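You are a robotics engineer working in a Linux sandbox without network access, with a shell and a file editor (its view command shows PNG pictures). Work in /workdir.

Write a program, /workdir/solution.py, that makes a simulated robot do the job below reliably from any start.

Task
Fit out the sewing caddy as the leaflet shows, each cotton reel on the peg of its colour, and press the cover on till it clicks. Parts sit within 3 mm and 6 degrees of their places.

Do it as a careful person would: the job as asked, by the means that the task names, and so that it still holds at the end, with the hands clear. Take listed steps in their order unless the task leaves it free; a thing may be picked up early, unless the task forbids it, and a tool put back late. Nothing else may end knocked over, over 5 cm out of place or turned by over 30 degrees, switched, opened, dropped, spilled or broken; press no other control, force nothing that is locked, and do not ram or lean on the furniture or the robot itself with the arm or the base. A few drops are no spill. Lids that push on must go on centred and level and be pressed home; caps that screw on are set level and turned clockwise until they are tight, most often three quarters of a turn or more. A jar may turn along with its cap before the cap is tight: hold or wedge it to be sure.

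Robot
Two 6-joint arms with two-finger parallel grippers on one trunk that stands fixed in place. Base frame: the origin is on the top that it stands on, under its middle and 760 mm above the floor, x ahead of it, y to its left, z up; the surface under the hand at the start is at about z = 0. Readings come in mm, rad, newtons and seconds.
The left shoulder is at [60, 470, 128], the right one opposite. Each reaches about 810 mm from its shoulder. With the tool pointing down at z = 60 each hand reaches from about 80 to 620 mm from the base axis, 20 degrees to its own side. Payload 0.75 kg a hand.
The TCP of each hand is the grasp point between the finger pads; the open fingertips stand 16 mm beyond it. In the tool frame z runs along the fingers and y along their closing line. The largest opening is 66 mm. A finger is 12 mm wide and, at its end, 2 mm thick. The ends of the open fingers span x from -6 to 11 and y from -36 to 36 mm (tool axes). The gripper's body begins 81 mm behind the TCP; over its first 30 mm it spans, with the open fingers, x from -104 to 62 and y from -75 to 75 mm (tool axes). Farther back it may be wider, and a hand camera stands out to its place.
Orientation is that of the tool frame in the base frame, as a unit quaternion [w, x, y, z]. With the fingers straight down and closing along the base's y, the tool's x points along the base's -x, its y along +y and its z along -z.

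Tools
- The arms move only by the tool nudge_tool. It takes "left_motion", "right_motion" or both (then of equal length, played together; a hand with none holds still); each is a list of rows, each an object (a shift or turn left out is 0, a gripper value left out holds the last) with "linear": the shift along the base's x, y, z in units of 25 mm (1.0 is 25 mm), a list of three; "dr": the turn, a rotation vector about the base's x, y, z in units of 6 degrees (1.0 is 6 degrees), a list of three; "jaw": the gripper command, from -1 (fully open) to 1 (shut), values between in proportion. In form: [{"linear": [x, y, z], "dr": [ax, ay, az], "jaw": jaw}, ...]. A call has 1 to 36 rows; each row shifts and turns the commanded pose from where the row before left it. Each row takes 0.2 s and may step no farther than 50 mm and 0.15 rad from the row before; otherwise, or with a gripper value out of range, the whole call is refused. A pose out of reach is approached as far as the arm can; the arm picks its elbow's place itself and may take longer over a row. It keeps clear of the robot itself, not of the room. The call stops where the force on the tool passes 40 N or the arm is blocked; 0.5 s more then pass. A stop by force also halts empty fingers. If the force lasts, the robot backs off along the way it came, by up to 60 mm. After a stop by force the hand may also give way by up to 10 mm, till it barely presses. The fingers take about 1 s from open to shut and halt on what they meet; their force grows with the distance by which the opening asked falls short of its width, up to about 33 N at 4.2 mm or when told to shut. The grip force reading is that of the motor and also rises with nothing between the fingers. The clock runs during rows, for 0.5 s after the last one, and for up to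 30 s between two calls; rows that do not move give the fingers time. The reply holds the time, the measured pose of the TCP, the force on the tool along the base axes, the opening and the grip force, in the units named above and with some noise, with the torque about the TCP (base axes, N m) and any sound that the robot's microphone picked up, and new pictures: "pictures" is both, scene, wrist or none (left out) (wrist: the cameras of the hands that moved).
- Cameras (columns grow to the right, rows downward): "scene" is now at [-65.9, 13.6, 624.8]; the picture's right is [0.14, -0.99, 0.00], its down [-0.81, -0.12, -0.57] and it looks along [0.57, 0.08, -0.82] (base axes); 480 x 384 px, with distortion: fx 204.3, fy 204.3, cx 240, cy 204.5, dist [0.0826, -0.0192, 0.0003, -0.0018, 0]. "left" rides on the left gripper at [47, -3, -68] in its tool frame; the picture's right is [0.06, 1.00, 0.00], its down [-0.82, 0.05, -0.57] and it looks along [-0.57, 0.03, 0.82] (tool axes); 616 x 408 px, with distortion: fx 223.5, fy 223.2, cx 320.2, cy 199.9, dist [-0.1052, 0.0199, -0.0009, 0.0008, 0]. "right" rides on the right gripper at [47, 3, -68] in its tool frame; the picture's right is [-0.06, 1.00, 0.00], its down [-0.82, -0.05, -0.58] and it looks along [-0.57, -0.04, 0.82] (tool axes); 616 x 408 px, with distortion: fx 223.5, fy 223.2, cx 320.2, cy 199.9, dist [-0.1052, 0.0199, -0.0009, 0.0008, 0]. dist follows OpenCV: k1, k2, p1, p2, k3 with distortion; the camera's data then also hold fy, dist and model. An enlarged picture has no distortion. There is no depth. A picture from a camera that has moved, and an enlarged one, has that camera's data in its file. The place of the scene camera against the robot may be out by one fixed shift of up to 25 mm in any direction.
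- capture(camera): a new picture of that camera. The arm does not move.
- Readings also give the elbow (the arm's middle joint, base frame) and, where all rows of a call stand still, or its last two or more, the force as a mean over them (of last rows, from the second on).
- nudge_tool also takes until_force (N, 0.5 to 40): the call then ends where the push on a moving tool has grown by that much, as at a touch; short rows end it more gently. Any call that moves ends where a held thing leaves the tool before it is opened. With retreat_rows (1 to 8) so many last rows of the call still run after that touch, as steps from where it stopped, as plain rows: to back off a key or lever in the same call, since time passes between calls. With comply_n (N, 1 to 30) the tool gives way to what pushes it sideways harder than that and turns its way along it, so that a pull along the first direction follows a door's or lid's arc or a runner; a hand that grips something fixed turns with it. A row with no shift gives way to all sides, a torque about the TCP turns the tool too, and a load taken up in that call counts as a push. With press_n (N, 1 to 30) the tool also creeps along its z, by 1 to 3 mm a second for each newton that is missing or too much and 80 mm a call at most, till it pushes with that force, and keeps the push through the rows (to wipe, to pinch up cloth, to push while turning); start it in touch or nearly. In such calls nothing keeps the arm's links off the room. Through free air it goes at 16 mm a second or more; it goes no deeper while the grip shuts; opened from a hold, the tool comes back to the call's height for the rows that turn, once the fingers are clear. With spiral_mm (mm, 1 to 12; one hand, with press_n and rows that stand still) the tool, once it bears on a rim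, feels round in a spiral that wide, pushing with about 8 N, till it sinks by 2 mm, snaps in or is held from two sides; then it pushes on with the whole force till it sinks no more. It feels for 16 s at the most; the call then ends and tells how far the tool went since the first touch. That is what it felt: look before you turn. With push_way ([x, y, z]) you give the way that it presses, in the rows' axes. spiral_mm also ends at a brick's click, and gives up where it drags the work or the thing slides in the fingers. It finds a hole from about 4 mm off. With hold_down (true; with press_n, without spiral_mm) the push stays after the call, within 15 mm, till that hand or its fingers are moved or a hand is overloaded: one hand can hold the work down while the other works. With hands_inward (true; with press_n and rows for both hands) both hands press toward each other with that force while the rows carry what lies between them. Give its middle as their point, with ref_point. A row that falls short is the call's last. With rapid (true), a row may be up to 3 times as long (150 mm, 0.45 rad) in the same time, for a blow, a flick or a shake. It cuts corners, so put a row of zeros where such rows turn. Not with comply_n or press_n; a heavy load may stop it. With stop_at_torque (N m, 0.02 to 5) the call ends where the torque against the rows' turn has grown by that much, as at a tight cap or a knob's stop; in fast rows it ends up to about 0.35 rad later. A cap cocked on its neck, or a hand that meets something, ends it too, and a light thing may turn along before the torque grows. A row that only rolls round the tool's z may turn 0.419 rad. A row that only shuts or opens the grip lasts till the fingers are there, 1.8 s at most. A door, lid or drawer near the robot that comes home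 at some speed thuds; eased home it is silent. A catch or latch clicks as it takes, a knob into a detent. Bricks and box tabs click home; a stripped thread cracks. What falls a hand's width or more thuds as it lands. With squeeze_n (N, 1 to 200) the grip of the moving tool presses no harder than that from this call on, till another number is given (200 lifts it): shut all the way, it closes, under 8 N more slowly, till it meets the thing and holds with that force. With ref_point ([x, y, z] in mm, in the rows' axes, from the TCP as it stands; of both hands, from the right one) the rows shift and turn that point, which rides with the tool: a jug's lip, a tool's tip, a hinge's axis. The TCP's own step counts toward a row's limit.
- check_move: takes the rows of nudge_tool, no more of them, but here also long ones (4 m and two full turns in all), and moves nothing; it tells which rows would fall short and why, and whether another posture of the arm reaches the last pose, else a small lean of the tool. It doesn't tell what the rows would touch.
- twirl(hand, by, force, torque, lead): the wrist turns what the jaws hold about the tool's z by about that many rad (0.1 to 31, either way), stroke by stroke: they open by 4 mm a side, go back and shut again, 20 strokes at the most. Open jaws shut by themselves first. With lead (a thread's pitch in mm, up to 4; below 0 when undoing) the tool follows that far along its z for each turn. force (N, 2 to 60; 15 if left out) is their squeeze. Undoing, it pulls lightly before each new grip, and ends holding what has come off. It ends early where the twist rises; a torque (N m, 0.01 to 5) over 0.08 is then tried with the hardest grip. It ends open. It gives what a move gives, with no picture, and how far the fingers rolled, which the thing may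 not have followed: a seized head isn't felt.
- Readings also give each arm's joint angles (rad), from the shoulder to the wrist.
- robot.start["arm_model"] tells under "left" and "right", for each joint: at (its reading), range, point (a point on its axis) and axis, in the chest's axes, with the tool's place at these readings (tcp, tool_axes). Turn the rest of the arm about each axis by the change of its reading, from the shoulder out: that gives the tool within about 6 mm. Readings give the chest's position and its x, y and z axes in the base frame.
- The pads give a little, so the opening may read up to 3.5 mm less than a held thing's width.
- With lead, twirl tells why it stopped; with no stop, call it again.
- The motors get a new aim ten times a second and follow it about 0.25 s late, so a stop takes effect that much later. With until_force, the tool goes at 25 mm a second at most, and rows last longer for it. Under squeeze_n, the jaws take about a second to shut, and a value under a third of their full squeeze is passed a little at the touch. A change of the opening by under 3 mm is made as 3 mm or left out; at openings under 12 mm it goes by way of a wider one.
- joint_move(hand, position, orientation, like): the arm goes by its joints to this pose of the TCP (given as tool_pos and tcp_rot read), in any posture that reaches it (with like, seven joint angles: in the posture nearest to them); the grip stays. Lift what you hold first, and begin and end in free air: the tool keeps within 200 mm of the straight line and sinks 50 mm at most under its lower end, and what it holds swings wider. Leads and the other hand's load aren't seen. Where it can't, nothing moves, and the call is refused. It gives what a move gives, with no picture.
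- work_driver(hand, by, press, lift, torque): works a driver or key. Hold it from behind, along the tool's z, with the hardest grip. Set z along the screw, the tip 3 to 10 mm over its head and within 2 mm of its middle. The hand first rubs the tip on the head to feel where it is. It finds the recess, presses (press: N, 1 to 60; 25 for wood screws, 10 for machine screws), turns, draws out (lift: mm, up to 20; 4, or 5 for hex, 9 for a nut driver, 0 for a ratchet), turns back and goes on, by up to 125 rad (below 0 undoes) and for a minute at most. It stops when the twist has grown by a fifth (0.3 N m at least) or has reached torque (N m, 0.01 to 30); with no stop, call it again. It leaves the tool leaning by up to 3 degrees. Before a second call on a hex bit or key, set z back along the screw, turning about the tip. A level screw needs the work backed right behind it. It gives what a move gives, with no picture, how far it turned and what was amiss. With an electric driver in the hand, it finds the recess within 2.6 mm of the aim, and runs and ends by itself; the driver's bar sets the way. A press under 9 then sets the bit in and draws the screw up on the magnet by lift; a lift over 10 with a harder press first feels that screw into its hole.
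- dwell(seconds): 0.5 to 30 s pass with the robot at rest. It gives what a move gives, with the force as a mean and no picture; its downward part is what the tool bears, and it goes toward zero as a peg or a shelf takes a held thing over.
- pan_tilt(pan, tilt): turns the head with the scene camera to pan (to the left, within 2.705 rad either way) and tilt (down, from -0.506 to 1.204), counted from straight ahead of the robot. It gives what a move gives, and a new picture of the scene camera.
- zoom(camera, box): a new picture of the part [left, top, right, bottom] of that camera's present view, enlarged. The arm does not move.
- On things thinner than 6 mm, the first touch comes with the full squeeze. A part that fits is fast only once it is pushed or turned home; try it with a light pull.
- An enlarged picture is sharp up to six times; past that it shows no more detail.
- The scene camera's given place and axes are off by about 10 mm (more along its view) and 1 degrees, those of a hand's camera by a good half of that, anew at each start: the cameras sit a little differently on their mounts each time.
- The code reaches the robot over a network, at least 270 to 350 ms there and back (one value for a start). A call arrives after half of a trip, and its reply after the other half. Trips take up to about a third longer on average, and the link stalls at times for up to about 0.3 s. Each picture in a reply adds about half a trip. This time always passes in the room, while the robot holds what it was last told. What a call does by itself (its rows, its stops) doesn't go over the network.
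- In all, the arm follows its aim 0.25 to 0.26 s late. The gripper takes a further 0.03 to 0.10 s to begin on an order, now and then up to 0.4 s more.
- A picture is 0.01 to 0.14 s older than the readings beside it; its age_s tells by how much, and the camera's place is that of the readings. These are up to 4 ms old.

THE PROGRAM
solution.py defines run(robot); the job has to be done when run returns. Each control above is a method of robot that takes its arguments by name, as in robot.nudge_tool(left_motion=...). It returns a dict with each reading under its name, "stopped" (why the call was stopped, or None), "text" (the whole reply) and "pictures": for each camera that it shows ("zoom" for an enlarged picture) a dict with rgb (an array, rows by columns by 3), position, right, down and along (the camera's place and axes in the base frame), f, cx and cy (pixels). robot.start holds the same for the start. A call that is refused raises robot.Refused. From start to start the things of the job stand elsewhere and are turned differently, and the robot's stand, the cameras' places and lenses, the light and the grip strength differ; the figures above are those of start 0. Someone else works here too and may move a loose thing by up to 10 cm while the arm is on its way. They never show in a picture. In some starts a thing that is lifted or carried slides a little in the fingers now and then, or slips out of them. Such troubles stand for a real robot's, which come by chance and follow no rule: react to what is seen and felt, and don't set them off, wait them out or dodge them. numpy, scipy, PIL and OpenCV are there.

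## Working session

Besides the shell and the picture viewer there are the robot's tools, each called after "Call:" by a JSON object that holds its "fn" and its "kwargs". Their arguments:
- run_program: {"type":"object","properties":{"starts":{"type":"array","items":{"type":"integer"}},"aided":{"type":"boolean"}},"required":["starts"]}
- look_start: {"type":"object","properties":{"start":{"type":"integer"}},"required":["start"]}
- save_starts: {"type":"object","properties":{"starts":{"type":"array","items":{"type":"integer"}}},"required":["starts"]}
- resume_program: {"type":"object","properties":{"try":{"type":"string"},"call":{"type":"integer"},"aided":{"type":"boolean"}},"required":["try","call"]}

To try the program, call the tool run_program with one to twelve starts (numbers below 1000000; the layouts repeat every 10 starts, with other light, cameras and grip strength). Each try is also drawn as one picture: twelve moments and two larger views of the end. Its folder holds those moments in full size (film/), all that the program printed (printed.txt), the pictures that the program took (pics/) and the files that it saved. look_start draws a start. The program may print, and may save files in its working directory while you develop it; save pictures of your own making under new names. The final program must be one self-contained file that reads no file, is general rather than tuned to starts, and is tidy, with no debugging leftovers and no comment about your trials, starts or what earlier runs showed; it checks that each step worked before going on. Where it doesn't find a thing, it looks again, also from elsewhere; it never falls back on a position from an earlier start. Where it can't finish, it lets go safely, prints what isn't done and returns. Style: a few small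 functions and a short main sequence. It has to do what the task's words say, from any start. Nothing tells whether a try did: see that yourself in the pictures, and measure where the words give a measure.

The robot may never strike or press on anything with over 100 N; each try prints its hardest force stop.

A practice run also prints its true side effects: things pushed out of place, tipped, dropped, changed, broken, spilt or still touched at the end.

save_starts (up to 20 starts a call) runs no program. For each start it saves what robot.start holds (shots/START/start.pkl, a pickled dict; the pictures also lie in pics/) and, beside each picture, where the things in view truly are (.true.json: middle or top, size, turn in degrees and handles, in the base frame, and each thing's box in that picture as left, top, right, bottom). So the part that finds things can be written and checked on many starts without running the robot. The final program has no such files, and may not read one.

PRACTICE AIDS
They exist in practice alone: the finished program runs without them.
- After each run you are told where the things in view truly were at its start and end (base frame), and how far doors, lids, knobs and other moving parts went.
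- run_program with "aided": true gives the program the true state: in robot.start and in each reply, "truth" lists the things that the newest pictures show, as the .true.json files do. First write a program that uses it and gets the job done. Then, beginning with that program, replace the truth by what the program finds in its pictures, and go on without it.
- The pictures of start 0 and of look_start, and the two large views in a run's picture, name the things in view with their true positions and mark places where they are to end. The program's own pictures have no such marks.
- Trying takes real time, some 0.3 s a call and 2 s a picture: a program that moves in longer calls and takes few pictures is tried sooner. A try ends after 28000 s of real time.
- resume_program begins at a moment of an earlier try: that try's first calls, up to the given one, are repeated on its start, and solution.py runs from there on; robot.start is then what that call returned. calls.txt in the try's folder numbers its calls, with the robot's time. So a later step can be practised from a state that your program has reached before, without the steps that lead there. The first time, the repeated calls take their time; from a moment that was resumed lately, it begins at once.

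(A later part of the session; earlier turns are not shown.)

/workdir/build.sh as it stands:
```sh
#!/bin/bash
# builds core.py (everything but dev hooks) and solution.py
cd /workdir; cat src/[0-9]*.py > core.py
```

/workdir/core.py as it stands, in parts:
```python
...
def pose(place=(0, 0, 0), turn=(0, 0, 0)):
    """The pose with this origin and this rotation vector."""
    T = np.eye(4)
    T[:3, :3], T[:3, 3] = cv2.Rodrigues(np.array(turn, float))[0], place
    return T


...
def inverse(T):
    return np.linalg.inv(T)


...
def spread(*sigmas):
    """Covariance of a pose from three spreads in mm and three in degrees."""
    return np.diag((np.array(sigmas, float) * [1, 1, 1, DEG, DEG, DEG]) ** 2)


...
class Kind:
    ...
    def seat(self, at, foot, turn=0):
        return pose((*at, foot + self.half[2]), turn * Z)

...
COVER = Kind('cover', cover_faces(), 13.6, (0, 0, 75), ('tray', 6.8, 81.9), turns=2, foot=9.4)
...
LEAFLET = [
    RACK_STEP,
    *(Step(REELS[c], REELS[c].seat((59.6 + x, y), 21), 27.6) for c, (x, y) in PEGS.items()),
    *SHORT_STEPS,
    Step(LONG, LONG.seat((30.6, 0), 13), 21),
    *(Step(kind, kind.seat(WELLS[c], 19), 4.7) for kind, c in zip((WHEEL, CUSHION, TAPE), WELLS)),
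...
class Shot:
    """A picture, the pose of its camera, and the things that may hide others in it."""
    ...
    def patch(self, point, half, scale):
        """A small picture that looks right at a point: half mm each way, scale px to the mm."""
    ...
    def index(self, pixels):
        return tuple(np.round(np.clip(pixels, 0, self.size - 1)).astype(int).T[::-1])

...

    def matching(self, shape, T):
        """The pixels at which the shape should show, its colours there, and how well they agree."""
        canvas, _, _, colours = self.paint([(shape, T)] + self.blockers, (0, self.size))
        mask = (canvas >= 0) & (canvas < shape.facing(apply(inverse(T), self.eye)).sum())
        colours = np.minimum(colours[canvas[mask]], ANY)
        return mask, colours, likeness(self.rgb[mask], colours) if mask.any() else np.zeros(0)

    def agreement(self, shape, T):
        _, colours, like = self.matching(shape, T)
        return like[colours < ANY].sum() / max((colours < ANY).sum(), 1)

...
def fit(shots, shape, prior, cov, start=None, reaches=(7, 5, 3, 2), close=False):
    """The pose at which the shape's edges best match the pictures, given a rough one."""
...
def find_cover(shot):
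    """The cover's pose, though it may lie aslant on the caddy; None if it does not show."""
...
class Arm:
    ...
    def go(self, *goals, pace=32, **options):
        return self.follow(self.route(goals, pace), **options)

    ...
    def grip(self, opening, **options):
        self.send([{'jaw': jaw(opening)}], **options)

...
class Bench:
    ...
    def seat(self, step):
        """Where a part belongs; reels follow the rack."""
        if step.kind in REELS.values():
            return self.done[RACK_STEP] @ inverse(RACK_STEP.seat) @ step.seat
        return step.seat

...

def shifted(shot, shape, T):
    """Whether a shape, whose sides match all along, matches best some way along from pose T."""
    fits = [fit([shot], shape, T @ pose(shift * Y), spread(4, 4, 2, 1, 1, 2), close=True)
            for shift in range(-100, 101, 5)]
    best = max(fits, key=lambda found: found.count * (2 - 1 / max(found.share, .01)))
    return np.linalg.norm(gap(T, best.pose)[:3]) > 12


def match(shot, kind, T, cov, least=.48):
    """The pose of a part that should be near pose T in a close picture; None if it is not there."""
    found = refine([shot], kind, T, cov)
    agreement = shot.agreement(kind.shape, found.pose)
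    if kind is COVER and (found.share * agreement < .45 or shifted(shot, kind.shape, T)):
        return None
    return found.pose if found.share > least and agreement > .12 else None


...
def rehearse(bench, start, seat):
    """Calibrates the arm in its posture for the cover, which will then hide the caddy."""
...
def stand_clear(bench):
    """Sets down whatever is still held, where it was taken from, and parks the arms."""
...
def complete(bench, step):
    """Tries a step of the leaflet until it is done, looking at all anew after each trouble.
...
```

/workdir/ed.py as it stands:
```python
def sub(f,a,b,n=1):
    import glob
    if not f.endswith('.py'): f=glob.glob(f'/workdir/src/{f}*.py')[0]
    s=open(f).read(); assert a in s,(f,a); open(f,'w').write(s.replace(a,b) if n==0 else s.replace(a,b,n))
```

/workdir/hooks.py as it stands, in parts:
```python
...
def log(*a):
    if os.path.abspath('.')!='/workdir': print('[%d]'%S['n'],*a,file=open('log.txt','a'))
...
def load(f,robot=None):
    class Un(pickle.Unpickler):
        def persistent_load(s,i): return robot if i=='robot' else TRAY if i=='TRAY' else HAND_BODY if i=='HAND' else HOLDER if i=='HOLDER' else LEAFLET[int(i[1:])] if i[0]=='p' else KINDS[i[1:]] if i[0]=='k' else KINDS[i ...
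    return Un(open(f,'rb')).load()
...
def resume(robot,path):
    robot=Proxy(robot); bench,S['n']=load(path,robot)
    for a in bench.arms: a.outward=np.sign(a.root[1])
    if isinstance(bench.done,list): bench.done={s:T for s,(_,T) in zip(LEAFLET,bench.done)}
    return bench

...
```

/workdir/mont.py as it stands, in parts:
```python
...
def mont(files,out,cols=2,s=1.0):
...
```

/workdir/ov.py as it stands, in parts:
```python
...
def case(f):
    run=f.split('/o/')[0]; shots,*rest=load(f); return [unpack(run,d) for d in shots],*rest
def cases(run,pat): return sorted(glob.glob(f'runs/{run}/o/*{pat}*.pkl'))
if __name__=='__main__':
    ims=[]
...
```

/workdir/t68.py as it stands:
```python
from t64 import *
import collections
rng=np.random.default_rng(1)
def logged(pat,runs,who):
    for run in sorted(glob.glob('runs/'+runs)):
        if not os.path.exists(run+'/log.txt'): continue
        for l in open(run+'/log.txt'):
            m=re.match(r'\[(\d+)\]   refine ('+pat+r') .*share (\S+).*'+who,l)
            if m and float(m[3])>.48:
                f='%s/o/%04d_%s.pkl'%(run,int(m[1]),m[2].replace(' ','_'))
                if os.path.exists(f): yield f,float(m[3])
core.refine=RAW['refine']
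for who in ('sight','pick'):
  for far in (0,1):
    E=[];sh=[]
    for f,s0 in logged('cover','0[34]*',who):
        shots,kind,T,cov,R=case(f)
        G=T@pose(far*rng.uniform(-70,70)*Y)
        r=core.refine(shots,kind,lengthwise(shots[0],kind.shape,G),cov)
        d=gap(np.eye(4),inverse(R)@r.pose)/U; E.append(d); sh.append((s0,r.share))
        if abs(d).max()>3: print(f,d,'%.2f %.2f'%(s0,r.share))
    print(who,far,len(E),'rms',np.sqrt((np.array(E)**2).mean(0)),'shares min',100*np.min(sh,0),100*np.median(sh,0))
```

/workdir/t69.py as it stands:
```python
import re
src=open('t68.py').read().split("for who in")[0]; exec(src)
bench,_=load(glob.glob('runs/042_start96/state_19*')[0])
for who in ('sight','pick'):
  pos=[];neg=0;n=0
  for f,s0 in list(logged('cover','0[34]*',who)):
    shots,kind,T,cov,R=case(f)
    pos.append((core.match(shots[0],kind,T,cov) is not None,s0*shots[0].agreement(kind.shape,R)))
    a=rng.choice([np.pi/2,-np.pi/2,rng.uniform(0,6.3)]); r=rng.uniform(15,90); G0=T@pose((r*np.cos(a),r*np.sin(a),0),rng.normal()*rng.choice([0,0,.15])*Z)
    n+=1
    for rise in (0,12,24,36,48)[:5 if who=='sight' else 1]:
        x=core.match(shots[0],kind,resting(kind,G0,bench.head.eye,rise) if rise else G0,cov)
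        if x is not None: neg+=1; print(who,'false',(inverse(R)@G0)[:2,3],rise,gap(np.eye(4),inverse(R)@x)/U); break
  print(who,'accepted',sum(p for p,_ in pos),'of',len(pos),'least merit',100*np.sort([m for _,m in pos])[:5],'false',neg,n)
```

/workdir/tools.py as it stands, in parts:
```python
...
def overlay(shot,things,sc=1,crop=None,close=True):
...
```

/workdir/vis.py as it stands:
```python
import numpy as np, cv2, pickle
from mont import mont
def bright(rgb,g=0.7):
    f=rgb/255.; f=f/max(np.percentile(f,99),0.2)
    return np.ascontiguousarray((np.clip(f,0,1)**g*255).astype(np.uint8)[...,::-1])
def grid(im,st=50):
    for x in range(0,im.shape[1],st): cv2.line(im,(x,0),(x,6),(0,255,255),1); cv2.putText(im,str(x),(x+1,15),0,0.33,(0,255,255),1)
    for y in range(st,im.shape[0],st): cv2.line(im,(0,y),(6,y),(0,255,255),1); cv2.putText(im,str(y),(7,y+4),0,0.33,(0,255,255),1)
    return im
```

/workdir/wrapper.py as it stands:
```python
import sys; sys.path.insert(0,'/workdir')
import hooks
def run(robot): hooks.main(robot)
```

```bash
cd /workdir && cat > solution.py <<'E'
import sys; sys.path.insert(0,'/workdir')
import hooks, core, numpy as np
from core import *
DROPS=[((15,25,0),.15),((-25,-30,0),-.1),((5,-90,0),.7)]
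def run(robot):
    bench=hooks.resume(robot,'/workdir/runs/042_start96/state_19_665.pkl')
    bench.loose=[(k,T@pose(40*Y)) for k,T in bench.loose]
    raw=core.insert
    def insert(bench,step,way):
        if DROPS:
            p,a=DROPS.pop(0); hooks.log('DROP',p,a)
            way.arm.go(pose(p,a*Z)@way.arm.tool); way.arm.grip(40); way.arm.grip(0)
        return raw(bench,step,way)
    core.insert=insert
    try: bench.done[LEAFLET[-1]]=core.complete(bench,LEAFLET[-1])
    except Unfinished as e: print('stopped',e)
    stand_clear(bench)
E
```

```text
(no output)
```

Call:
{"fn": "resume_program", "kwargs": {"try": "042_start96", "call": 665}}

```text
start 96: the program ran to its end; ended at 1593 s after 391 calls; force stops 0; side effects: none; picture: runs/043_start96/film.png
truly, at the start (base frame, mm): reel rack middle [458.0, 15.0, 35.0], turned -90.0 degrees; red cotton reel middle [442.0, 192.0, 29.0], turned -90.0 degrees; orange cotton reel middle [510.0, 192.0, 29.0], turned -90.0 degrees; yellow cotton reel middle [375.0, 192.0, 29.0], turned -90.0 degrees; green cotton reel middle [473.0, 361.0, 12.0], turned 0.0 degrees; blue cotton reel middle [237.0, 426.0, 20.0], turned 80.0 degrees; purple cotton reel middle [476.0, 263.0, 29.0], turned 82.0 degrees; long divider middle [510.0, 15.0, 27.0], turned -90.0 degrees; short divider middle [540.0, 90.0, 27.0], turned -90.0 degrees; short divider middle [540.0, -60.0, 27.0], turned -90.0 degrees; needle wheel middle [400.0, 420.0, 9.0], turned -55.0 degrees; tape measure middle [245.0, 192.0, 18.0], turned -90.0 degrees; pin cushion middle [375.0, 252.0, 25.0], turned -90.0 degrees; brass thimble middle [245.0, 252.0, 20.0], turned -90.0 degrees; white bobbin middle [81.0, 207.0, 6.0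], turned 64.0 degrees; white bobbin middle [304.0, 239.0, 15.0], turned 119.0 degrees
truly, at the end (base frame, mm): reel rack middle [372.0, 15.0, 31.0], turned -90.0 degrees; red cotton reel middle [375.0, 116.0, 41.0], turned -155.0 degrees; orange cotton reel middle [376.0, 76.0, 41.0], turned -104.0 degrees; yellow cotton reel middle [376.0, 35.0, 41.0], turned -91.0 degrees; green cotton reel middle [376.0, -5.0, 41.0], turned -147.0 degrees; blue cotton reel middle [375.0, -45.0, 41.0], turned 109.0 degrees; purple cotton reel middle [376.0, -84.0, 41.0], turned 97.0 degrees; long divider middle [342.0, 15.0, 31.0], turned -90.0 degrees; short divider middle [282.0, 57.0, 31.0], turned -1.0 degrees; short divider middle [282.0, -28.0, 31.0], turned 180.0 degrees; needle wheel middle [263.0, 100.0, 28.0], turned -115.0 degrees; tape measure middle [262.0, -70.0, 28.0], turned -16.0 degrees; pin cushion middle [262.0, 15.0, 35.0], turned -177.0 degrees; brass thimble middle [315.0, 99.0, 30.0], turned -105.0 degrees; white bobbin middle [314.0, -70.0, 25.0], turned 117.0 degrees; white bobbin middle [314.0, -70.0, 37.0], turned 88.0 degrees
stopped the cover was not found
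```

```bash
cd /workdir && cut -c1-190 runs/043_start96/log.txt | grep -v "calib False" | head -90; ls runs/043_start96/*.jpg
```

```text
[665] == step 19 cover t=0
[665]   plan r0.1 0/16>90/15 at [  29.2 -257.4   49.3] tilt 1
[670]   plan r0.1 0/16>90/15 at [  29.2 -257.4   49.3] tilt 1
[672]   refine cover [ 1.2 -0.8 -2.  -0.5  0.7 -0.2] share 0.54 n 104 at [  28.4 -256.9   50. ] axis [0.1 0.1] agree 0.47 sight<approach
[673]   refine cover [-3.3  3.2 -1.1  0.4 -4.7  4.4] share 0.49 n 55 at [  14.8 -247.2   62.9] axis [-5.1 -1.1] agree 0.10 sight<approach
[674]   refine cover [-0.4  0.   0.8 -1.1  0.4 -0. ] share 0.41 n 48 at [   8.7 -244.8   76.8] axis [-0.1  0.6] agree 0.02 sight<approach
[675]   refine cover [-5.  -4.4  2.3  1.7  0.3  1. ] share 0.28 n 29 at [  -4.9 -243.5   90.3] axis [-0.2 -2.1] agree 0.01 sight<approach
[676]   refine cover [-4.7  0.5  1.7  0.7 -0.3 -1.7] share 0.30 n 35 at [ -13.6 -232.9  101.7] axis [-0.9 -1.1] agree 0.00 sight<approach
[676] RETRY the cover is not where it was
[715]   survey missing [] found []
[715] == step 19 cover t=1126
[715]   plan r0.1 0/15>90/15 at [  68.5 -256.4   50.6] tilt 1
[719]   plan r0.1 0/15>90/15 at [  68.5 -256.4   50.6] tilt 1
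[721]   refine cover [ 0.6 -1.1 -1.8 -0.7  0.7 -0.2] share 0.83 n 151 at [  68.  -256.8   50.2] axis [0.3 0.1] agree 0.94 sight<approach
[722]   plan r-0.3 -0/15>90/15 at [  68.  -256.8   50.2] tilt 0
[724]   refine cover [-0.6  0.1 -0.3 -0.1  0.   0. ] share 0.80 n 132 at [  67.3 -256.7   49.9] axis [0.3 0.1] agree 0.94 confirm<pick
[725]   settled in 0 [-0.   0.4 -0.6] yaw -0.3 
[726]   grip 0.0 -> 13.4 F29 moved [-0.   0.3  0.1]
[728] DROP (15, 25, 0) 0.15
[730]   grip 40.0 -> 39.5 F0 moved [0.2 0.8 0.1]
[731]   grip 0.0 -> 0.0 F22 moved [-0.7  0.2  0.5]
[731] RETRY the cover is not in the fingers
[731] RETRY the cover is not in the fingers
[732]   grip 8.0 -> 8.0 F0 moved [ 0.2 -0.1  1.4]
[771]   survey missing [] found []
[771] == step 19 cover t=1200
[771]   plan l0.2 -83/23>-90/15 at [-10.9  29.5  77.8] tilt 10
[775]   plan l0.2 -83/23>-90/15 at [-10.9  29.5  77.8] tilt 10
[777]   refine cover [ 0.7  1.3 -0.3 -0.9 -0.5 -0.1] share 0.78 n 141 at [-10.2  30.8  77.5] axis [-7.9  8. ] agree 0.94 sight<approach
[778]   plan l-0.2 -83/24>-90/15 at [-10.2  30.8  77.5] tilt 11
[780]   refine cover [-0.1 -1.6  0.3  0.6  0.2  0.1] share 0.90 n 114 at [-10.3  29.3  77.8] axis [-7.7  7.4] agree 0.95 confirm<pick
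[781]   settled in 0 [1.1 0.4 1.3] yaw -0.1 
[782]   grip 0.0 -> 13.4 F29 moved [-0.3 -0.2  0.1]
[784] DROP (-25, -30, 0) -0.1
[786]   grip 40.0 -> 40.5 F0 moved [ 0.2 -0.2  2.9]
[787]   grip 0.0 -> 0.0 F20 moved [ 0.2 -0.5  0.6]
[787] RETRY the cover is not in the fingers
[787] RETRY the cover is not in the fingers
[788]   grip 8.0 -> 8.0 F0 moved [ 0.6 -0.7  0.1]
[827]   survey missing [] found []
[827] == step 19 cover t=1268
[827]   plan l0.9 -93/9>-90/15 at [-45.5 -27.9  78.4] tilt 18
[831]   plan l0.9 -93/9>-90/15 at [-45.5 -27.9  78.4] tilt 18
[833]   refine cover [  0.2   0.7 -11.6   1.2   1.6  -0.4] share 0.64 n 116 at [-51.4 -26.6  76.1] axis [-15.6  -5.9] agree 0.92 sight<approach
[834]   refine cover [-2.2  0.5  1.9 -0.8  0.4 -1.4] share 0.37 n 56 at [-61.5 -26.  101.6] axis [-16.7  -3.7] agree 0.59 sight<approach
[835]   refine cover [ 1.8 -0.1  0.8 -1.6 -0.7 -2.2] share 0.30 n 54 at [-65.4 -25.8 112.5] axis [-17.8  -2.7] agree 0.47 sight<approach
[836]   refine cover [ 5.1  0.6 -0.2 -0.  -0.9 -1.3] share 0.33 n 56 at [-69.9 -24.3 123.6] axis [-18.   -4.4] agree 0.36 sight<approach
[837]   refine cover [ 6.1  0.3  1.7 -0.8  0.1 -3.3] share 0.28 n 42 at [-76.7 -23.8 137.4] axis [-17.2  -3.1] agree 0.22 sight<approach
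[837] RETRY the cover is not where it was
[876]   survey missing [] found []
[876] == step 19 cover t=1323
[876]   plan l0.5 -94/9>-90/15 at [-52.  -28.5  70.9] tilt 13
[880]   plan l0.5 -94/9>-90/15 at [-52.  -28.5  70.9] tilt 13
[882]   refine cover [ 4.7 -0.2 -9.7 -0.   1.4  0.1] share 0.79 n 139 at [-53.8 -28.   71.5] axis [-10.7  -5.2] agree 0.92 sight<approach
[883]   plan l-0.0 -94/9>-90/15 at [-53.8 -28.   71.5] tilt 12
[885]   refine cover [ 0.1 -0.3 -0.1 -0.1  0.1 -0.1] share 0.80 n 135 at [-53.7 -28.3  71.3] axis [-10.6  -5.1] agree 0.93 confirm<pick
[887]   settled in 1 [ 0.6 -1.1  0.4] yaw 0.1 
[888]   grip 0.0 -> 13.4 F29 moved [-0.5  0.3 -0.2]
[890] DROP (5, -90, 0) 0.7
[892]   grip 40.0 -> 40.5 F0 moved [ 0.5 -1.3 -2. ]
[893]   grip 0.0 -> 0.0 F20 moved [-0.1  0.3 -2.3]
[893] RETRY the cover is not in the fingers
[893] RETRY the cover is not in the fingers
[894]   grip 8.0 -> 8.0 F0 moved [-0.6  1.5  4.5]
[933]   survey missing [] found []
[933] == step 19 cover t=1394
[933]   plan r0.5 129/24>90/15 at [  9.9 -96.3  84.7] tilt 13
[937]   plan r0.5 129/24>90/15 at [  9.9 -96.3  84.7] tilt 13
[939]   refine cover [-4.3 -1.2  0.7 -2.9  1.2 -1.3] share 0.29 n 50 at [  5.6 -97.5  85.5] axis [  0.2 -10.1] agree 0.00 sight<approach
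[940]   refine cover [ 5.1 -0.  -0.2 -1.5  0.3 -4.2] share 0.26 n 42 at [  5.8 -94.   96.6] axis [ -1.4 -11.5] agree 0.00 sight<approach
[941]   refine cover [-13.9  -2.7   2.2   0.6  -0.1  -2.4] share 0.23 n 38 at [-22.4 -94.3 110.9] axis [ -1.4 -13.5] agree 0.36 sight<approach
[942]   refine cover [-6.1 -3.1  3.5  0.3  0.5 -2.7] share 0.33 n 48 at [-23.7 -92.3 124.2] axis [ -0.8 -13.3] agree 0.20 sight<approach
[943]   refine cover [-6.5 -3.8 -1.5  1.1  0.   1.8] share 0.35 n 40 at [-33.3 -90.7 131.2] axis [ -0.3 -14.1] agree 0.00 sight<approach
[943] RETRY the cover is not where it was
[982]   survey missing [] found []
[982] == step 19 cover t=1450
[982]   plan r0.8 127/18>90/15 at [  -0.1 -112.1   76.5] tilt 14
[986]   plan r0.8 127/18>90/15 at [  -0.1 -112.1   76.5] tilt 14
[988]   refine cover [ 1.5  2.  -2.4  0.1 -1.8  2.7] share 0.25 n 48 at [  -0.2 -109.6   76.4] axis [ -9.6 -11.5] agree 0.00 sight<approach
[989]   refine cover [ 4.2  1.3  4.  -0.2 -0.  -0.2] share 0.27 n 46 at [  -6.4 -107.6   94.7] axis [ -8.5 -10.8] agree 0.00 sight<approach
[990]   refine cover [ 3.4 -2.5 -0.4  1.3 -1.7 -2.6] share 0.19 n 31 at [ -15.9 -108.7  102.4] axis [-10.5 -11.9] agree 0.00 sight<approach
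[991]   refine cover [ 2.7 -1.  -0.4 -0.8  0.2  0.7] share 0.21 n 34 at [ -25.5 -104.5  114.4] axis [ -8.1 -10.3] agree 0.00 sight<approach
[992]   refine cover [ 4.1 -1.1  2.2  0.   1.3 -2.5] share 0.34 n 56 at [ -32.9 -101.9  128.9] axis [ -7.7 -10.7] agree 0.00 sight<approach
[992] RETRY the cover is not where it was
[1031]   survey missing ['cover'] found []
[1031] == step 19 cover t=1507
[1033]   survey missing ['cover'] found []
[1035]   survey missing ['cover'] found []
[1037]   survey missing ['cover'] found []
[1039]   survey missing ['cover'] found []
runs/043_start96/survey_0715.jpg
runs/043_start96/survey_0771.jpg
runs/043_start96/survey_0827.jpg
runs/043_start96/survey_0876.jpg
runs/043_start96/survey_0933.jpg
runs/043_start96/survey_0982.jpg
runs/043_start96/survey_1031.jpg
runs/043_start96/survey_1033.jpg
runs/043_start96/survey_1035.jpg
runs/043_start96/survey_1037.jpg
runs/043_start96/survey_1039.jpg
runs/043_start96/survey_1041.jpg
runs/043_start96/survey_1043.jpg
runs/043_start96/survey_1045.jpg
runs/043_start96/survey_1047.jpg
runs/043_start96/survey_1050.jpg
runs/043_start96/survey_1052.jpg
```

```bash
cd /workdir && export OMP_NUM_THREADS=1 OPENBLAS_NUM_THREADS=1; cat > t70.py <<'E'
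from ov import *
def survey(f):
    d,_,_=load(f); rgb=np.float32(cv2.imread(f[:-3]+'jpg')[...,::-1])
    shot=Shot({'rgb':rgb,'f':1,'cx':0,'cy':0},d['camera']); shot.__dict__.update(d); shot.rgb=rgb; shot.blockers=[]; return shot
if __name__=='__main__':
  ims=[]
  for n in sys.argv[2:]:
    shot=survey('runs/%s/survey_%s.pkl'%(sys.argv[1],n)); t=time.time()
    T=find_cover(shot)
    if T is None: print(n,None); T=pose(50*Z)
    f=fit([shot],COVER.shape,T,spread(1,1,1,1,1,1)); print(n,gap(pose(),T)/U,'%.2f %.2f'%(f.share,shot.agreement(COVER.shape,T)),'%.1fs'%(time.time()-t))
    ims.append(overlay(shot.patch(T[:3,3],190,1.3),[(COVER.shape,T)]))
  mont(ims,'v/a.png',3,1)
E
python t70.py 043_start96 0771 0827 0876 0933 0982 1031
```

```text
0771 [-9.2 28.6 75.8 -7.6 -7.3  6.8] 0.76 0.70 5.3s
0827 [-45.4 -27.8  78.4   5.3 -17.2  -2.5] 0.81 0.56 5.1s
0876 [-52.2 -28.2  71.2   5.5 -12.1  -3.3] 0.77 0.62 5.2s
0933 [ 10.2 -96.5  84.2  12.3  -5.4  39.7] 0.65 0.75 5.3s
0982 None
0982 [ 0.  0. 50.  0.  0.  0.] 0.19 0.00 5.4s
1031 None
1031 [ 0.  0. 50.  0.  0.  0.] 0.18 0.01 4.9s
```

View /workdir/v/a.png

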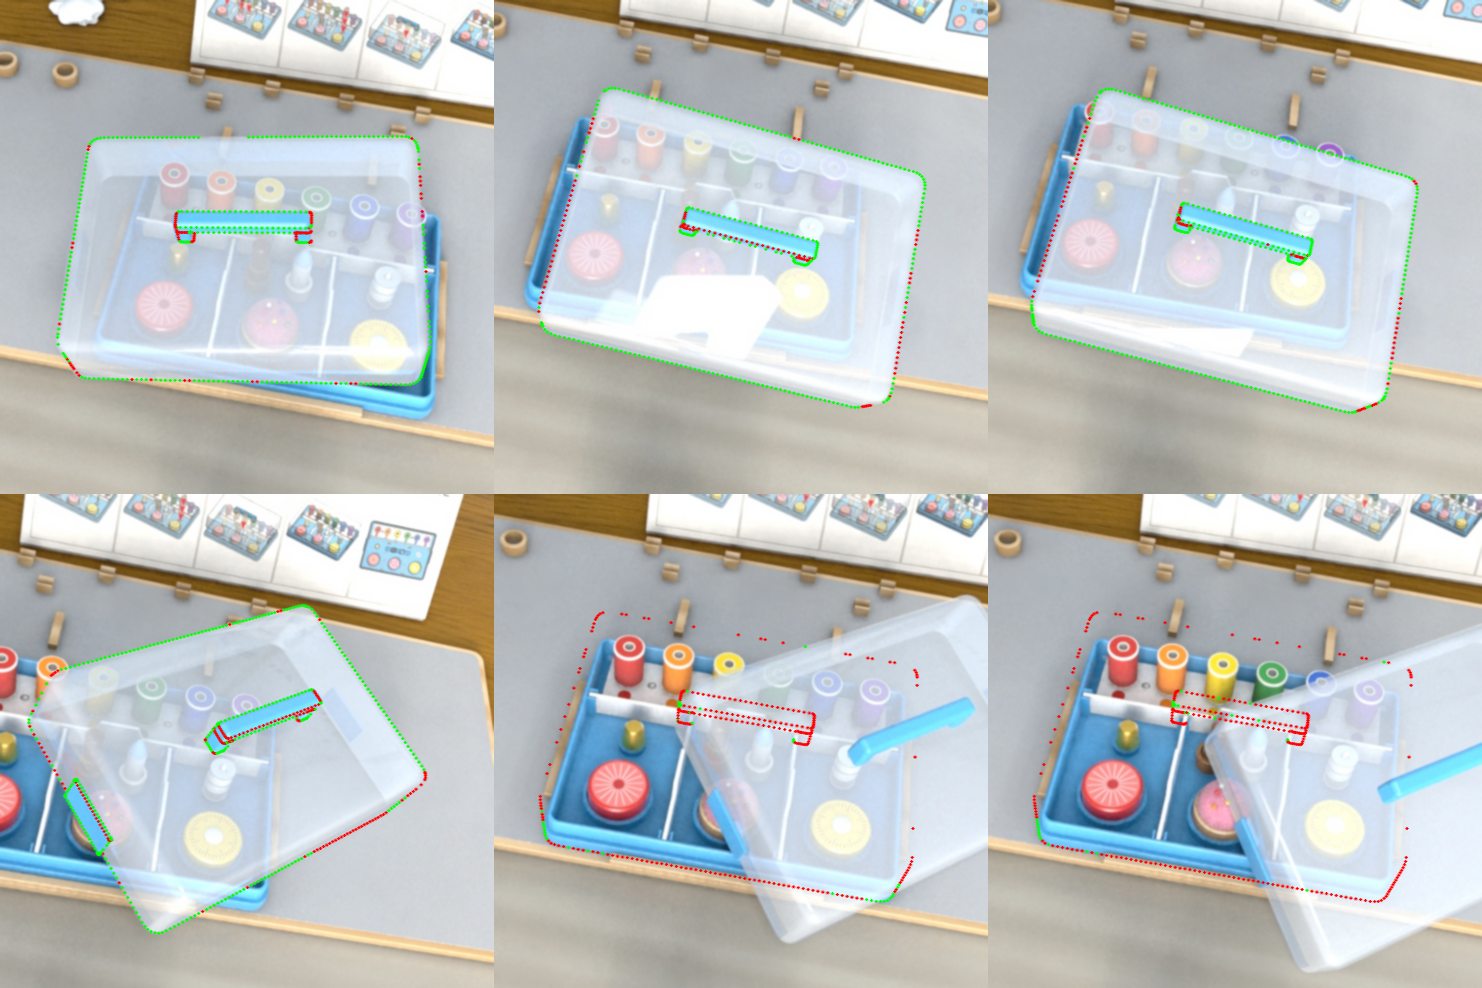

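```bash
cd /workdir && cat > e.py <<'E'
from ed import sub
sub('90','''    if kind is COVER:
        rehearse(bench, start, seat)''','''    if kind is COVER and start[2, 3] < seat[2, 3] - 8:   # it lies beside the caddy, not on it
        rehearse(bench, start, seat)''')
E
python e.py && ./build.sh && sed -i 's/^DROPS=.*/DROPS=[((5,-90,0),.7),((-25,-30,0),-.1),((20,-150,0),1.1),((0,4,0),.02)]/; s/^    bench.loose=.*//' solution.py
```

```text
(no output)
```

Call:
{"fn": "resume_program", "kwargs": {"try": "042_start96", "call": 665}}

```text
start 96: the program ran to its end; ended at 1533 s after 342 calls; force stops 0; side effects: none; picture: runs/044_start96/film.png
truly, at the start (base frame, mm): reel rack middle [458.0, 15.0, 35.0], turned -90.0 degrees; red cotton reel middle [442.0, 192.0, 29.0], turned -90.0 degrees; orange cotton reel middle [510.0, 192.0, 29.0], turned -90.0 degrees; yellow cotton reel middle [375.0, 192.0, 29.0], turned -90.0 degrees; green cotton reel middle [473.0, 361.0, 12.0], turned 0.0 degrees; blue cotton reel middle [237.0, 426.0, 20.0], turned 80.0 degrees; purple cotton reel middle [476.0, 263.0, 29.0], turned 82.0 degrees; long divider middle [510.0, 15.0, 27.0], turned -90.0 degrees; short divider middle [540.0, 90.0, 27.0], turned -90.0 degrees; short divider middle [540.0, -60.0, 27.0], turned -90.0 degrees; needle wheel middle [400.0, 420.0, 9.0], turned -55.0 degrees; tape measure middle [245.0, 192.0, 18.0], turned -90.0 degrees; pin cushion middle [375.0, 252.0, 25.0], turned -90.0 degrees; brass thimble middle [245.0, 252.0, 20.0], turned -90.0 degrees; white bobbin middle [81.0, 207.0, 6.0], turned 64.0 degrees; white bobbin middle [304.0, 239.0, 15.0], turned 119.0 degrees
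truly, at the end (base frame, mm): reel rack middle [371.0, 15.0, 31.0], turned -90.0 degrees; red cotton reel middle [377.0, 115.0, 41.0], turned -159.0 degrees; orange cotton reel middle [376.0, 75.0, 41.0], turned -105.0 degrees; yellow cotton reel middle [376.0, 35.0, 41.0], turned -91.0 degrees; green cotton reel middle [375.0, -5.0, 41.0], turned -150.0 degrees; blue cotton reel middle [375.0, -45.0, 41.0], turned 109.0 degrees; purple cotton reel middle [375.0, -85.0, 41.0], turned 97.0 degrees; long divider middle [341.0, 15.0, 31.0], turned -90.0 degrees; short divider middle [282.0, 58.0, 31.0], turned -1.0 degrees; short divider middle [281.0, -28.0, 31.0], turned 180.0 degrees; needle wheel middle [263.0, 100.0, 28.0], turned -115.0 degrees; tape measure middle [262.0, -69.0, 28.0], turned -16.0 degrees; pin cushion middle [262.0, 15.0, 35.0], turned -180.0 degrees; brass thimble middle [314.0, 100.0, 30.0], turned -105.0 degrees; white bobbin middle [314.0, -70.0, 25.0], turned 116.0 degrees; white bobbin middle [314.0, -70.0, 37.0], turned 88.0 degrees
```

```bash
cd /workdir && cut -c1-190 runs/044_start96/log.txt | grep -v "calib False\|  plan\|  grip" | head -90
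```

```text
[665] == step 19 cover t=0
[672]   refine cover [ 0.3 -0.8 -2.1 -0.5  0.8 -0.2] share 0.84 n 148 at [  67.6 -257.    49.9] axis [0.2 0.1] agree 0.94 sight<approach
[675]   refine cover [-0.5  0.2  0.  -0.  -0.  -0. ] share 0.81 n 129 at [  67.1 -256.8   50. ] axis [0.2 0.1] agree 0.94 confirm<pick
[677]   settled in 1 [0.  1.2 0.1] yaw -0.2 
[680] DROP (5, -90, 0) 0.7
[683] RETRY the cover is not in the fingers
[683] RETRY the cover is not in the fingers
[723]   survey missing [] found []
[723] == step 19 cover t=1148
[725]   refine cover [-0.2  0.4  0.5  0.6  0.6 -0.1] share 0.69 n 125 at [  7.2 -95.4  85.3] axis [ -0.3 -13.7] agree 0.90 sight<approach
[728]   refine cover [-0.3 -0.3  0.9 -0.6  0.1  0.1] share 0.71 n 114 at [  6.8 -95.8  86.2] axis [ -0.2 -13.2] agree 0.91 confirm<pick
[729]   settled in 0 [0.6 1.  0.7] yaw -0.2 
[732] DROP (-25, -30, 0) -0.1
[735] RETRY the cover is not in the fingers
[735] RETRY the cover is not in the fingers
[775]   survey missing [] found []
[775] == step 19 cover t=1211
[777]   refine cover [ 6.5 -0.2 -8.4 -0.2  0.1  0.1] share 0.84 n 153 at [-47.  -34.5  77.8] axis [-15.6  -4.8] agree 0.93 sight<approach
[778]   refine cover [ 14.2  -0.5 -17.9   0.6  -1.1   0.2] share 0.76 n 134 at [-47.1 -33.8  80.4] axis [-16.8  -5.6] agree 0.89 sight<approach
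[779]   refine cover [ 6.2 -0.2  1.3 -0.5  1.6 -0.1] share 0.26 n 47 at [-62.9 -32.5 111.6] axis [-14.2  -4.4] agree 0.50 sight<approach
[780]   refine cover [10.1  1.4  0.8 -1.   0.5  0.1] share 0.26 n 44 at [-66.7 -29.9 123. ] axis [-15.2  -4.1] agree 0.36 sight<approach
[781]   refine cover [-2.5  2.4  0.3  1.2  0.9  1.4] share 0.34 n 61 at [-87.1 -27.9 134.6] axis [-14.7  -6.4] agree 0.00 sight<approach
[781] RETRY the cover is not where it was
[820]   survey missing [] found []
[820] == step 19 cover t=1262
[822]   refine cover [ 6.4 -0.  -8.5 -0.2  0.1  0.1] share 0.82 n 147 at [-47.1 -34.4  77.8] axis [-15.6  -4.8] agree 0.92 sight<approach
[825]   refine cover [-0.2 -0.   0.1 -0.1  0.1 -0.1] share 0.83 n 141 at [-47.3 -34.4  77.9] axis [-15.6  -4.7] agree 0.92 confirm<pick
[827]   settled in 1 [-0.6 -0.6  0.3] yaw -0.1 
[830] DROP (20, -150, 0) 1.1
[833] RETRY the cover is not in the fingers
[833] RETRY the cover is not in the fingers
[873]   survey missing [] found []
[873] == step 19 cover t=1329
[875]   refine cover [ 0.5  0.5 -1.9 -0.2 -0.2 -0. ] share 0.81 n 154 at [  4.1 -81.9  72.3] axis [-1.  -9.8] agree 0.95 sight<approach
[878]   refine cover [-0.5 -0.1  0.8 -0.4  0.5 -0.1] share 0.77 n 124 at [  3.6 -82.   73.1] axis [-0.5 -9.4] agree 0.93 confirm<pick
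[879]   settled in 0 [-0.4 -0.4  1. ] yaw 0.1 
[882] DROP (0, 4, 0) 0.02
[885] RETRY the cover is not in the fingers
[885] RETRY the cover is not in the fingers
[925]   survey missing [] found []
[925] == step 19 cover t=1394
[927]   refine cover [ 1.5  0.4 -1.7 -1.1 -0.6  0. ] share 0.68 n 127 at [ 0.9  0.1 62.7] axis [-0.5  1. ] agree 0.95 sight<approach
[928]   refine cover [ 10.1   0.2 -13.4  -1.1  -0.6   0.1] share 0.68 n 121 at [ 0.9  0.2 63. ] axis [-0.4  0.9] agree 0.95 sight<approach
[929]   refine cover [-2.5  1.7  2.7 -3.3  0.8 -2. ] share 0.44 n 63 at [-20.4   1.8  91.1] axis [1.  3.1] agree 0.00 sight<approach
[930]   refine cover [-4.7 -0.2 -2.   0.6 -0.6  0.8] share 0.39 n 61 at [-31.1   0.2  98.4] axis [-0.5 -0.7] agree 0.00 sight<approach
[931]   refine cover [-1.1  0.2 -1.1 -0.6  1.   0.2] share 0.31 n 46 at [-36.2   0.8 111.3] axis [1.2 0.5] agree 0.00 sight<approach
[931] RETRY the cover is not where it was
[970]   survey missing [] found []
[970] == step 19 cover t=1444
[972]   refine cover [ 1.6  0.3 -1.8 -1.2 -0.6 -0.1] share 0.69 n 127 at [ 0.9 -0.  62.8] axis [-0.5  1.1] agree 0.96 sight<approach
[975]   refine cover [-0.2  0.2 -0.2  0.1 -0.   0.2] share 0.72 n 106 at [ 0.7  0.2 62.6] axis [-0.6  0.9] agree 0.96 confirm<pick
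[977]   settled in 1 [0.9 0.2 0.5] yaw -0.1 
[983]   refine cover [-0.5 -2.3  0.2  1.1  0.4  0.1] share 0.65 n 412 at [ -1.2  -1.2 124.5] axis [ 0.7 -1.3] agree 0.86 in_hand<look_at_seat
[987]   refine cover [-0.1  1.   0.2 -0.3  0.1 -0.1] share 0.67 n 349 at [-0.7  0.5 77.7] axis [0.2 0.1] agree 0.95 in_hand<look_at_seat
[994]   settled in 7 [ 0.3  0.9 -0.4] yaw 0.0 
[995]   entered [-0.5  0.6  5.9] F [ 2.1 -3.5 -0.3]
[996]   lowered in 2 left -0.5
[999]   refine cover [ 0.   0.3  0.  -0.1  0.  -0.3] share 0.67 n 352 at [ 0.3 -0.3 63.6] axis [0.  0.3] agree 0.94 in_hand<look_at_seat
[1000] SOUND 'snap'
[1001]   pressed 26 [  0.9   1.8 109.5]
```

```bash
cd /workdir && export OMP_NUM_THREADS=1 OPENBLAS_NUM_THREADS=1; cat > t71.py <<'E'
from ov import *
for f in ['runs/044_start96/o/%04d_cover.pkl'%n for n in (777,822,927,972,975)]+['runs/043_start96/o/0833_cover.pkl','runs/043_start96/o/0672_cover.pkl']:
    shots,kind,T,cov,R=case(f)
    for B in (T,R):
        fits = [fit(shots, kind.shape, B @ pose(shift * Y), spread(4, 4, 2, 1, 1, 2), close=True) for shift in range(-100, 101, 5)]
        e=np.array([x.count*(2-1/max(x.share,.01)) for x in fits]); k=e.argmax()
        print(f[5:],(inverse(B)@fits[k].pose)[:3,3],e[8:33].astype(int))
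E
python t71.py
```

```text
044_start96/o/0777_cover.pkl [ -3.8 -39.1  -9.7] [ -5 -18   7  45 -13 -24 -22  27  22  20 -46  19 -45 -21 -42 -45 -47 -43 -55 -49 -68 -59 -67 -77 -78]
044_start96/o/0777_cover.pkl [ 0.   0.  -0.1] [ 55  26  52  68  68  73  65  63  56  58  64  79 121 105  93  23 -14 -20  13   9   3 -35   3 -19 -24]
044_start96/o/0822_cover.pkl [-2.9 -0.8 -7.4] [-18 -19   0  10  -8 -16  -5  29  25  26  33  30 -16 -29 -41 -55 -42 -54 -57 -61 -74 -78 -79 -69 -81]
044_start96/o/0822_cover.pkl [ 0.   2.4 -0.3] [ 46  54  52  70  68  67  63  55  54  50  77 102 108 112  62  -2 -14 -14 -16  12  -2   0  -2 -24  -7]
044_start96/o/0927_cover.pkl [ 1.4 50.3 -2.7] [  2  -2 -10 -28 -19 -16  -3 -11 -11  29  13  29  63  45   3  36  38  40  41  58  51  50  67  52  48]
044_start96/o/0927_cover.pkl [0. 0. 0.] [ -2  -7  -2 -14  -7 -15 -16   0   3   5  22  46  73  45  20  38  43  45  53  52  49  59  67  64  59]
044_start96/o/0972_cover.pkl [ 1.6  0.4 -1.7] [  4   4  -7 -26 -16 -18 -18  -7  -3   2  11  30  73  42  13  32  30  41  45  53  59  52  52  53  51]
044_start96/o/0972_cover.pkl [ 0.  -0.1 -0.1] [ -2  -2  -2 -19 -16 -14  -8  -7   7   8   2  47  72  42   6  28  42  38  59  55  56  57  56  50  43]
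044_start96/o/0975_cover.pkl [ 0.2 -0.2 -0.2] [ 38  46  40  52  50  49  51  43  54  33  40  59  64  38  22  30  -1  -2 -11 -15 -13  -5   0  -7  -9]
044_start96/o/0975_cover.pkl [ 0. -0.  0.] [ 41  50  40  49  54  51  46  38  47  36  45  61  65  39  16  23  -1  -2  -1 -15 -10  -5   0   2  -9]
043_start96/o/0833_cover.pkl [-0.  55.5 -1.3] [-63 -72 -72 -65 -68 -59 -71 -72 -78 -68 -60 -61 -20 -42  -9  -2  -1  -8 -16 -12 -23  -9 -10   3  -5]
043_start96/o/0833_cover.pkl [-1.3 -5.1 -4.9] [-74 -65 -65 -53 -59 -60 -59 -48 -45 -37 -31  79  58 -12 -24  -4 -13 -14  18  12  11   5   4 -10 -12]
043_start96/o/0672_cover.pkl [ -0.9 -40.6  -2.5] [ 41  60 102 125 132 132  32  36  65  13   0   2  18   5  -8  -4  35  24  20  41  37  31  44  22  21]
043_start96/o/0672_cover.pkl [  0.  -39.4  -0.1] [ 54  79  97 122 134 136  26  38  48  13  25  11   9   5  -3 -13  35  24  44  46  37  43  40  23  20]
```

```bash
cd /workdir && export OMP_NUM_THREADS=1 OPENBLAS_NUM_THREADS=1; cat > e.py <<'E'
from ed import sub
s=open([f for f in __import__('glob').glob('src/60*.py')][0]).read()
old=s[s.index('def shifted'):s.index('def match')]
sub('60',old,'''def shifted(shot, shape, T):
    """Whether a shape, whose sides match all along, matches better some way along from pose T."""
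    def evidence(shift):
        found = fit([shot], shape, T @ pose(shift * Y), spread(4, 4, 2, 1, 1, 2), close=True)
        return found.count * (2 - 1 / max(found.share, .01)) + 10 * (abs(shift) < 15)

    return abs(max(range(-100, 101, 5), key=evidence)) >= 15


''')
sub('60','''    if kind is COVER and (found.share * agreement < .45 or shifted(shot, kind.shape, T)):
''','''    if kind is COVER and (found.share * agreement < .45 or shifted(shot, kind.shape, found.pose)):
''')
E
python e.py && ./build.sh && awk 'length>100' core.py; sed -i "s/'0\[34\]\*'/'0[34]*'/" t69.py; python t69.py
```

```text
sight false [ 16.3 -26.7] 0 [  0.  -14.1   0.1  -0.2  -0.    0. ]
sight false [  9.9 -24.1] 0 [  0.  -16.6   0.1  -0.2  -0.    0.1]
sight false [-13.2  13.4] 0 [-0.4  7.   0.4 -1.8  0.7 -0.3]
sight false [  3.6 -20.2] 0 [ -0.  -18.6   0.    0.1  -0.   -0.1]
sight false [  0.1 -20.6] 0 [-0.  -0.4 -0.   0.1  0.  -0. ]
sight false [ 11.2 -18.1] 0 [  0.  -39.4  -0.1   0.1  -0.    0. ]
sight false [ 0.8 25. ] 0 [-0.8 14.1 -2.5 -1.   0.8  0.3]
sight false [-7.7 15.3] 0 [-0.   5.8  0.1  0.4  0.   0.1]
sight false [-10.   19.4] 12 [ 0.5 15.1 -1.4  1.3 -0.5  0.6]
sight accepted 79 of 81 least merit [ 5.1 25.5 58.6 62.1 64.3] false 9 81
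pick false [ -0.3 -14.8] 0 [  0.  -13.1   0.    0.    0.   -0.1]
pick false [ -0.4 -16.2] 0 [ -0.  -17.7  -0.2  -0.6   0.1   0.2]
pick false [ -0.4 -19.9] 0 [ -0. -21.   0.   0.  -0.  -0.]
pick false [ 0.4 21.1] 0 [ 2.2 16.  -9.5  0.2 -1.6  0.1]
pick accepted 74 of 74 least merit [64.7 69.3 69.4 70.3 71.7] false 4 74
```

```bash
cd /workdir && export OMP_NUM_THREADS=1 OPENBLAS_NUM_THREADS=1; cat > e.py <<'E'
from ed import sub
s=open([f for f in __import__('glob').glob('src/60*.py')][0]).read()
old=s[s.index('def shifted'):s.index('def match')]
sub('60',old,'''def shifted(shot, shape, T):
    """Whether a shape, whose sides match all along, matches better some way along from pose T."""
    evidence = []
    for shift in range(-100, 101, 5):
        found = fit([shot], shape, T @ pose(shift * Y), spread(4, 4, 2, 1, 1, 2), close=True)
        away = abs((inverse(T) @ found.pose)[1, 3]) > 7
        evidence.append((found.count * (2 - 1 / max(found.share, .01)) - 8 * away, away))
    return max(evidence)[1]


''')
E
python e.py && ./build.sh && awk 'length>100' core.py; python t69.py
```

```text
sight false [-13.2  13.4] 0 [-0.4  7.   0.4 -1.8  0.7 -0.3]
sight false [  0.1 -20.6] 0 [-0.  -0.4 -0.   0.1  0.  -0. ]
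sight false [ 11.2 -18.1] 0 [  0.  -39.4  -0.1   0.1  -0.    0. ]
sight false [-7.7 15.3] 0 [-0.   5.8  0.1  0.4  0.   0.1]
sight accepted 79 of 81 least merit [ 5.1 25.5 58.6 62.1 64.3] false 4 81
pick false [ 0.4 21.1] 0 [ 2.2 16.  -9.5  0.2 -1.6  0.1]
pick accepted 74 of 74 least merit [64.7 69.3 69.4 70.3 71.7] false 1 74
```

```bash
cd /workdir && cp core.py keep/core_045.py && cp wrapper.py solution.py && cat sm.py fin.py | head -60
```

```text
"""sm.py RUN... : one line per step"""
import sys,re,glob
for pat in sys.argv[1:]:
  for run in sorted(glob.glob(f'runs/{pat}*')):
    out=[]; cur=None
    for l in open(run+'/log.txt'):
        n=int(re.match(r'\[(\d+)',l)[1]) if l[0]=='[' else 0
        if '== step' in l:
            m=re.search(r'step (\d+) (.*) t=',l); cur=[f'{m[1]}{m[2].split()[0][:4]}@{n}',0,[]]; out.append(cur)
        elif cur is None:
            if 'missing []' not in l and any(k in l for k in('missing','STOP','SOUND','False')): out.append(['pre',0,[l.split('found')[0].strip()]])
        elif 'entered' in l: cur[1]+=1
        elif any(k in l for k in('RETRY','STOPPED','SOUND','FAILED')): cur[2].append(l.strip()[:130])
        elif 'missing' in l and 'missing []' not in l: cur[2].append(l.split('found')[0].strip())
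        elif 'END' in l: cur[2].append(l.strip())
    print(run[5:],' '.join(c[0]+(f'x{c[1]}' if c[1]>1 else '')+(' {'+'; '.join(c[2])+'}' if c[2] else '') for c in out if c[1]!=1 or c[2]), open(run+'/printed.txt').read().strip()[-300:])
"""fin.py RUNPREFIX: view of the filled tray just before the cover, one per run"""
from ov import *
from vis import bright
import re
ims=[]
for run in sorted(glob.glob(f'runs/{sys.argv[1]}*')):
    L=open(run+'/log.txt').read(); m=re.findall(r'\[(\d+)\] == step 19',L)
    if not m: continue
    caps=[int(c[0]) for c in (l.split() for l in open(run+'/calls.txt')) if c and c[0].isdigit() and c[3]=='capture' and int(c[0])>int(m[-1])]
    im=bright(np.float32(Image.open(picfile(run,caps[0])).convert('RGB')))[20:330,110:530].copy(); cv2.putText(im,run.split('start')[1],(5,18),0,.6,(0,255,255),2); ims.append(im)
mont(ims,'v/a.png',4,.95)
```

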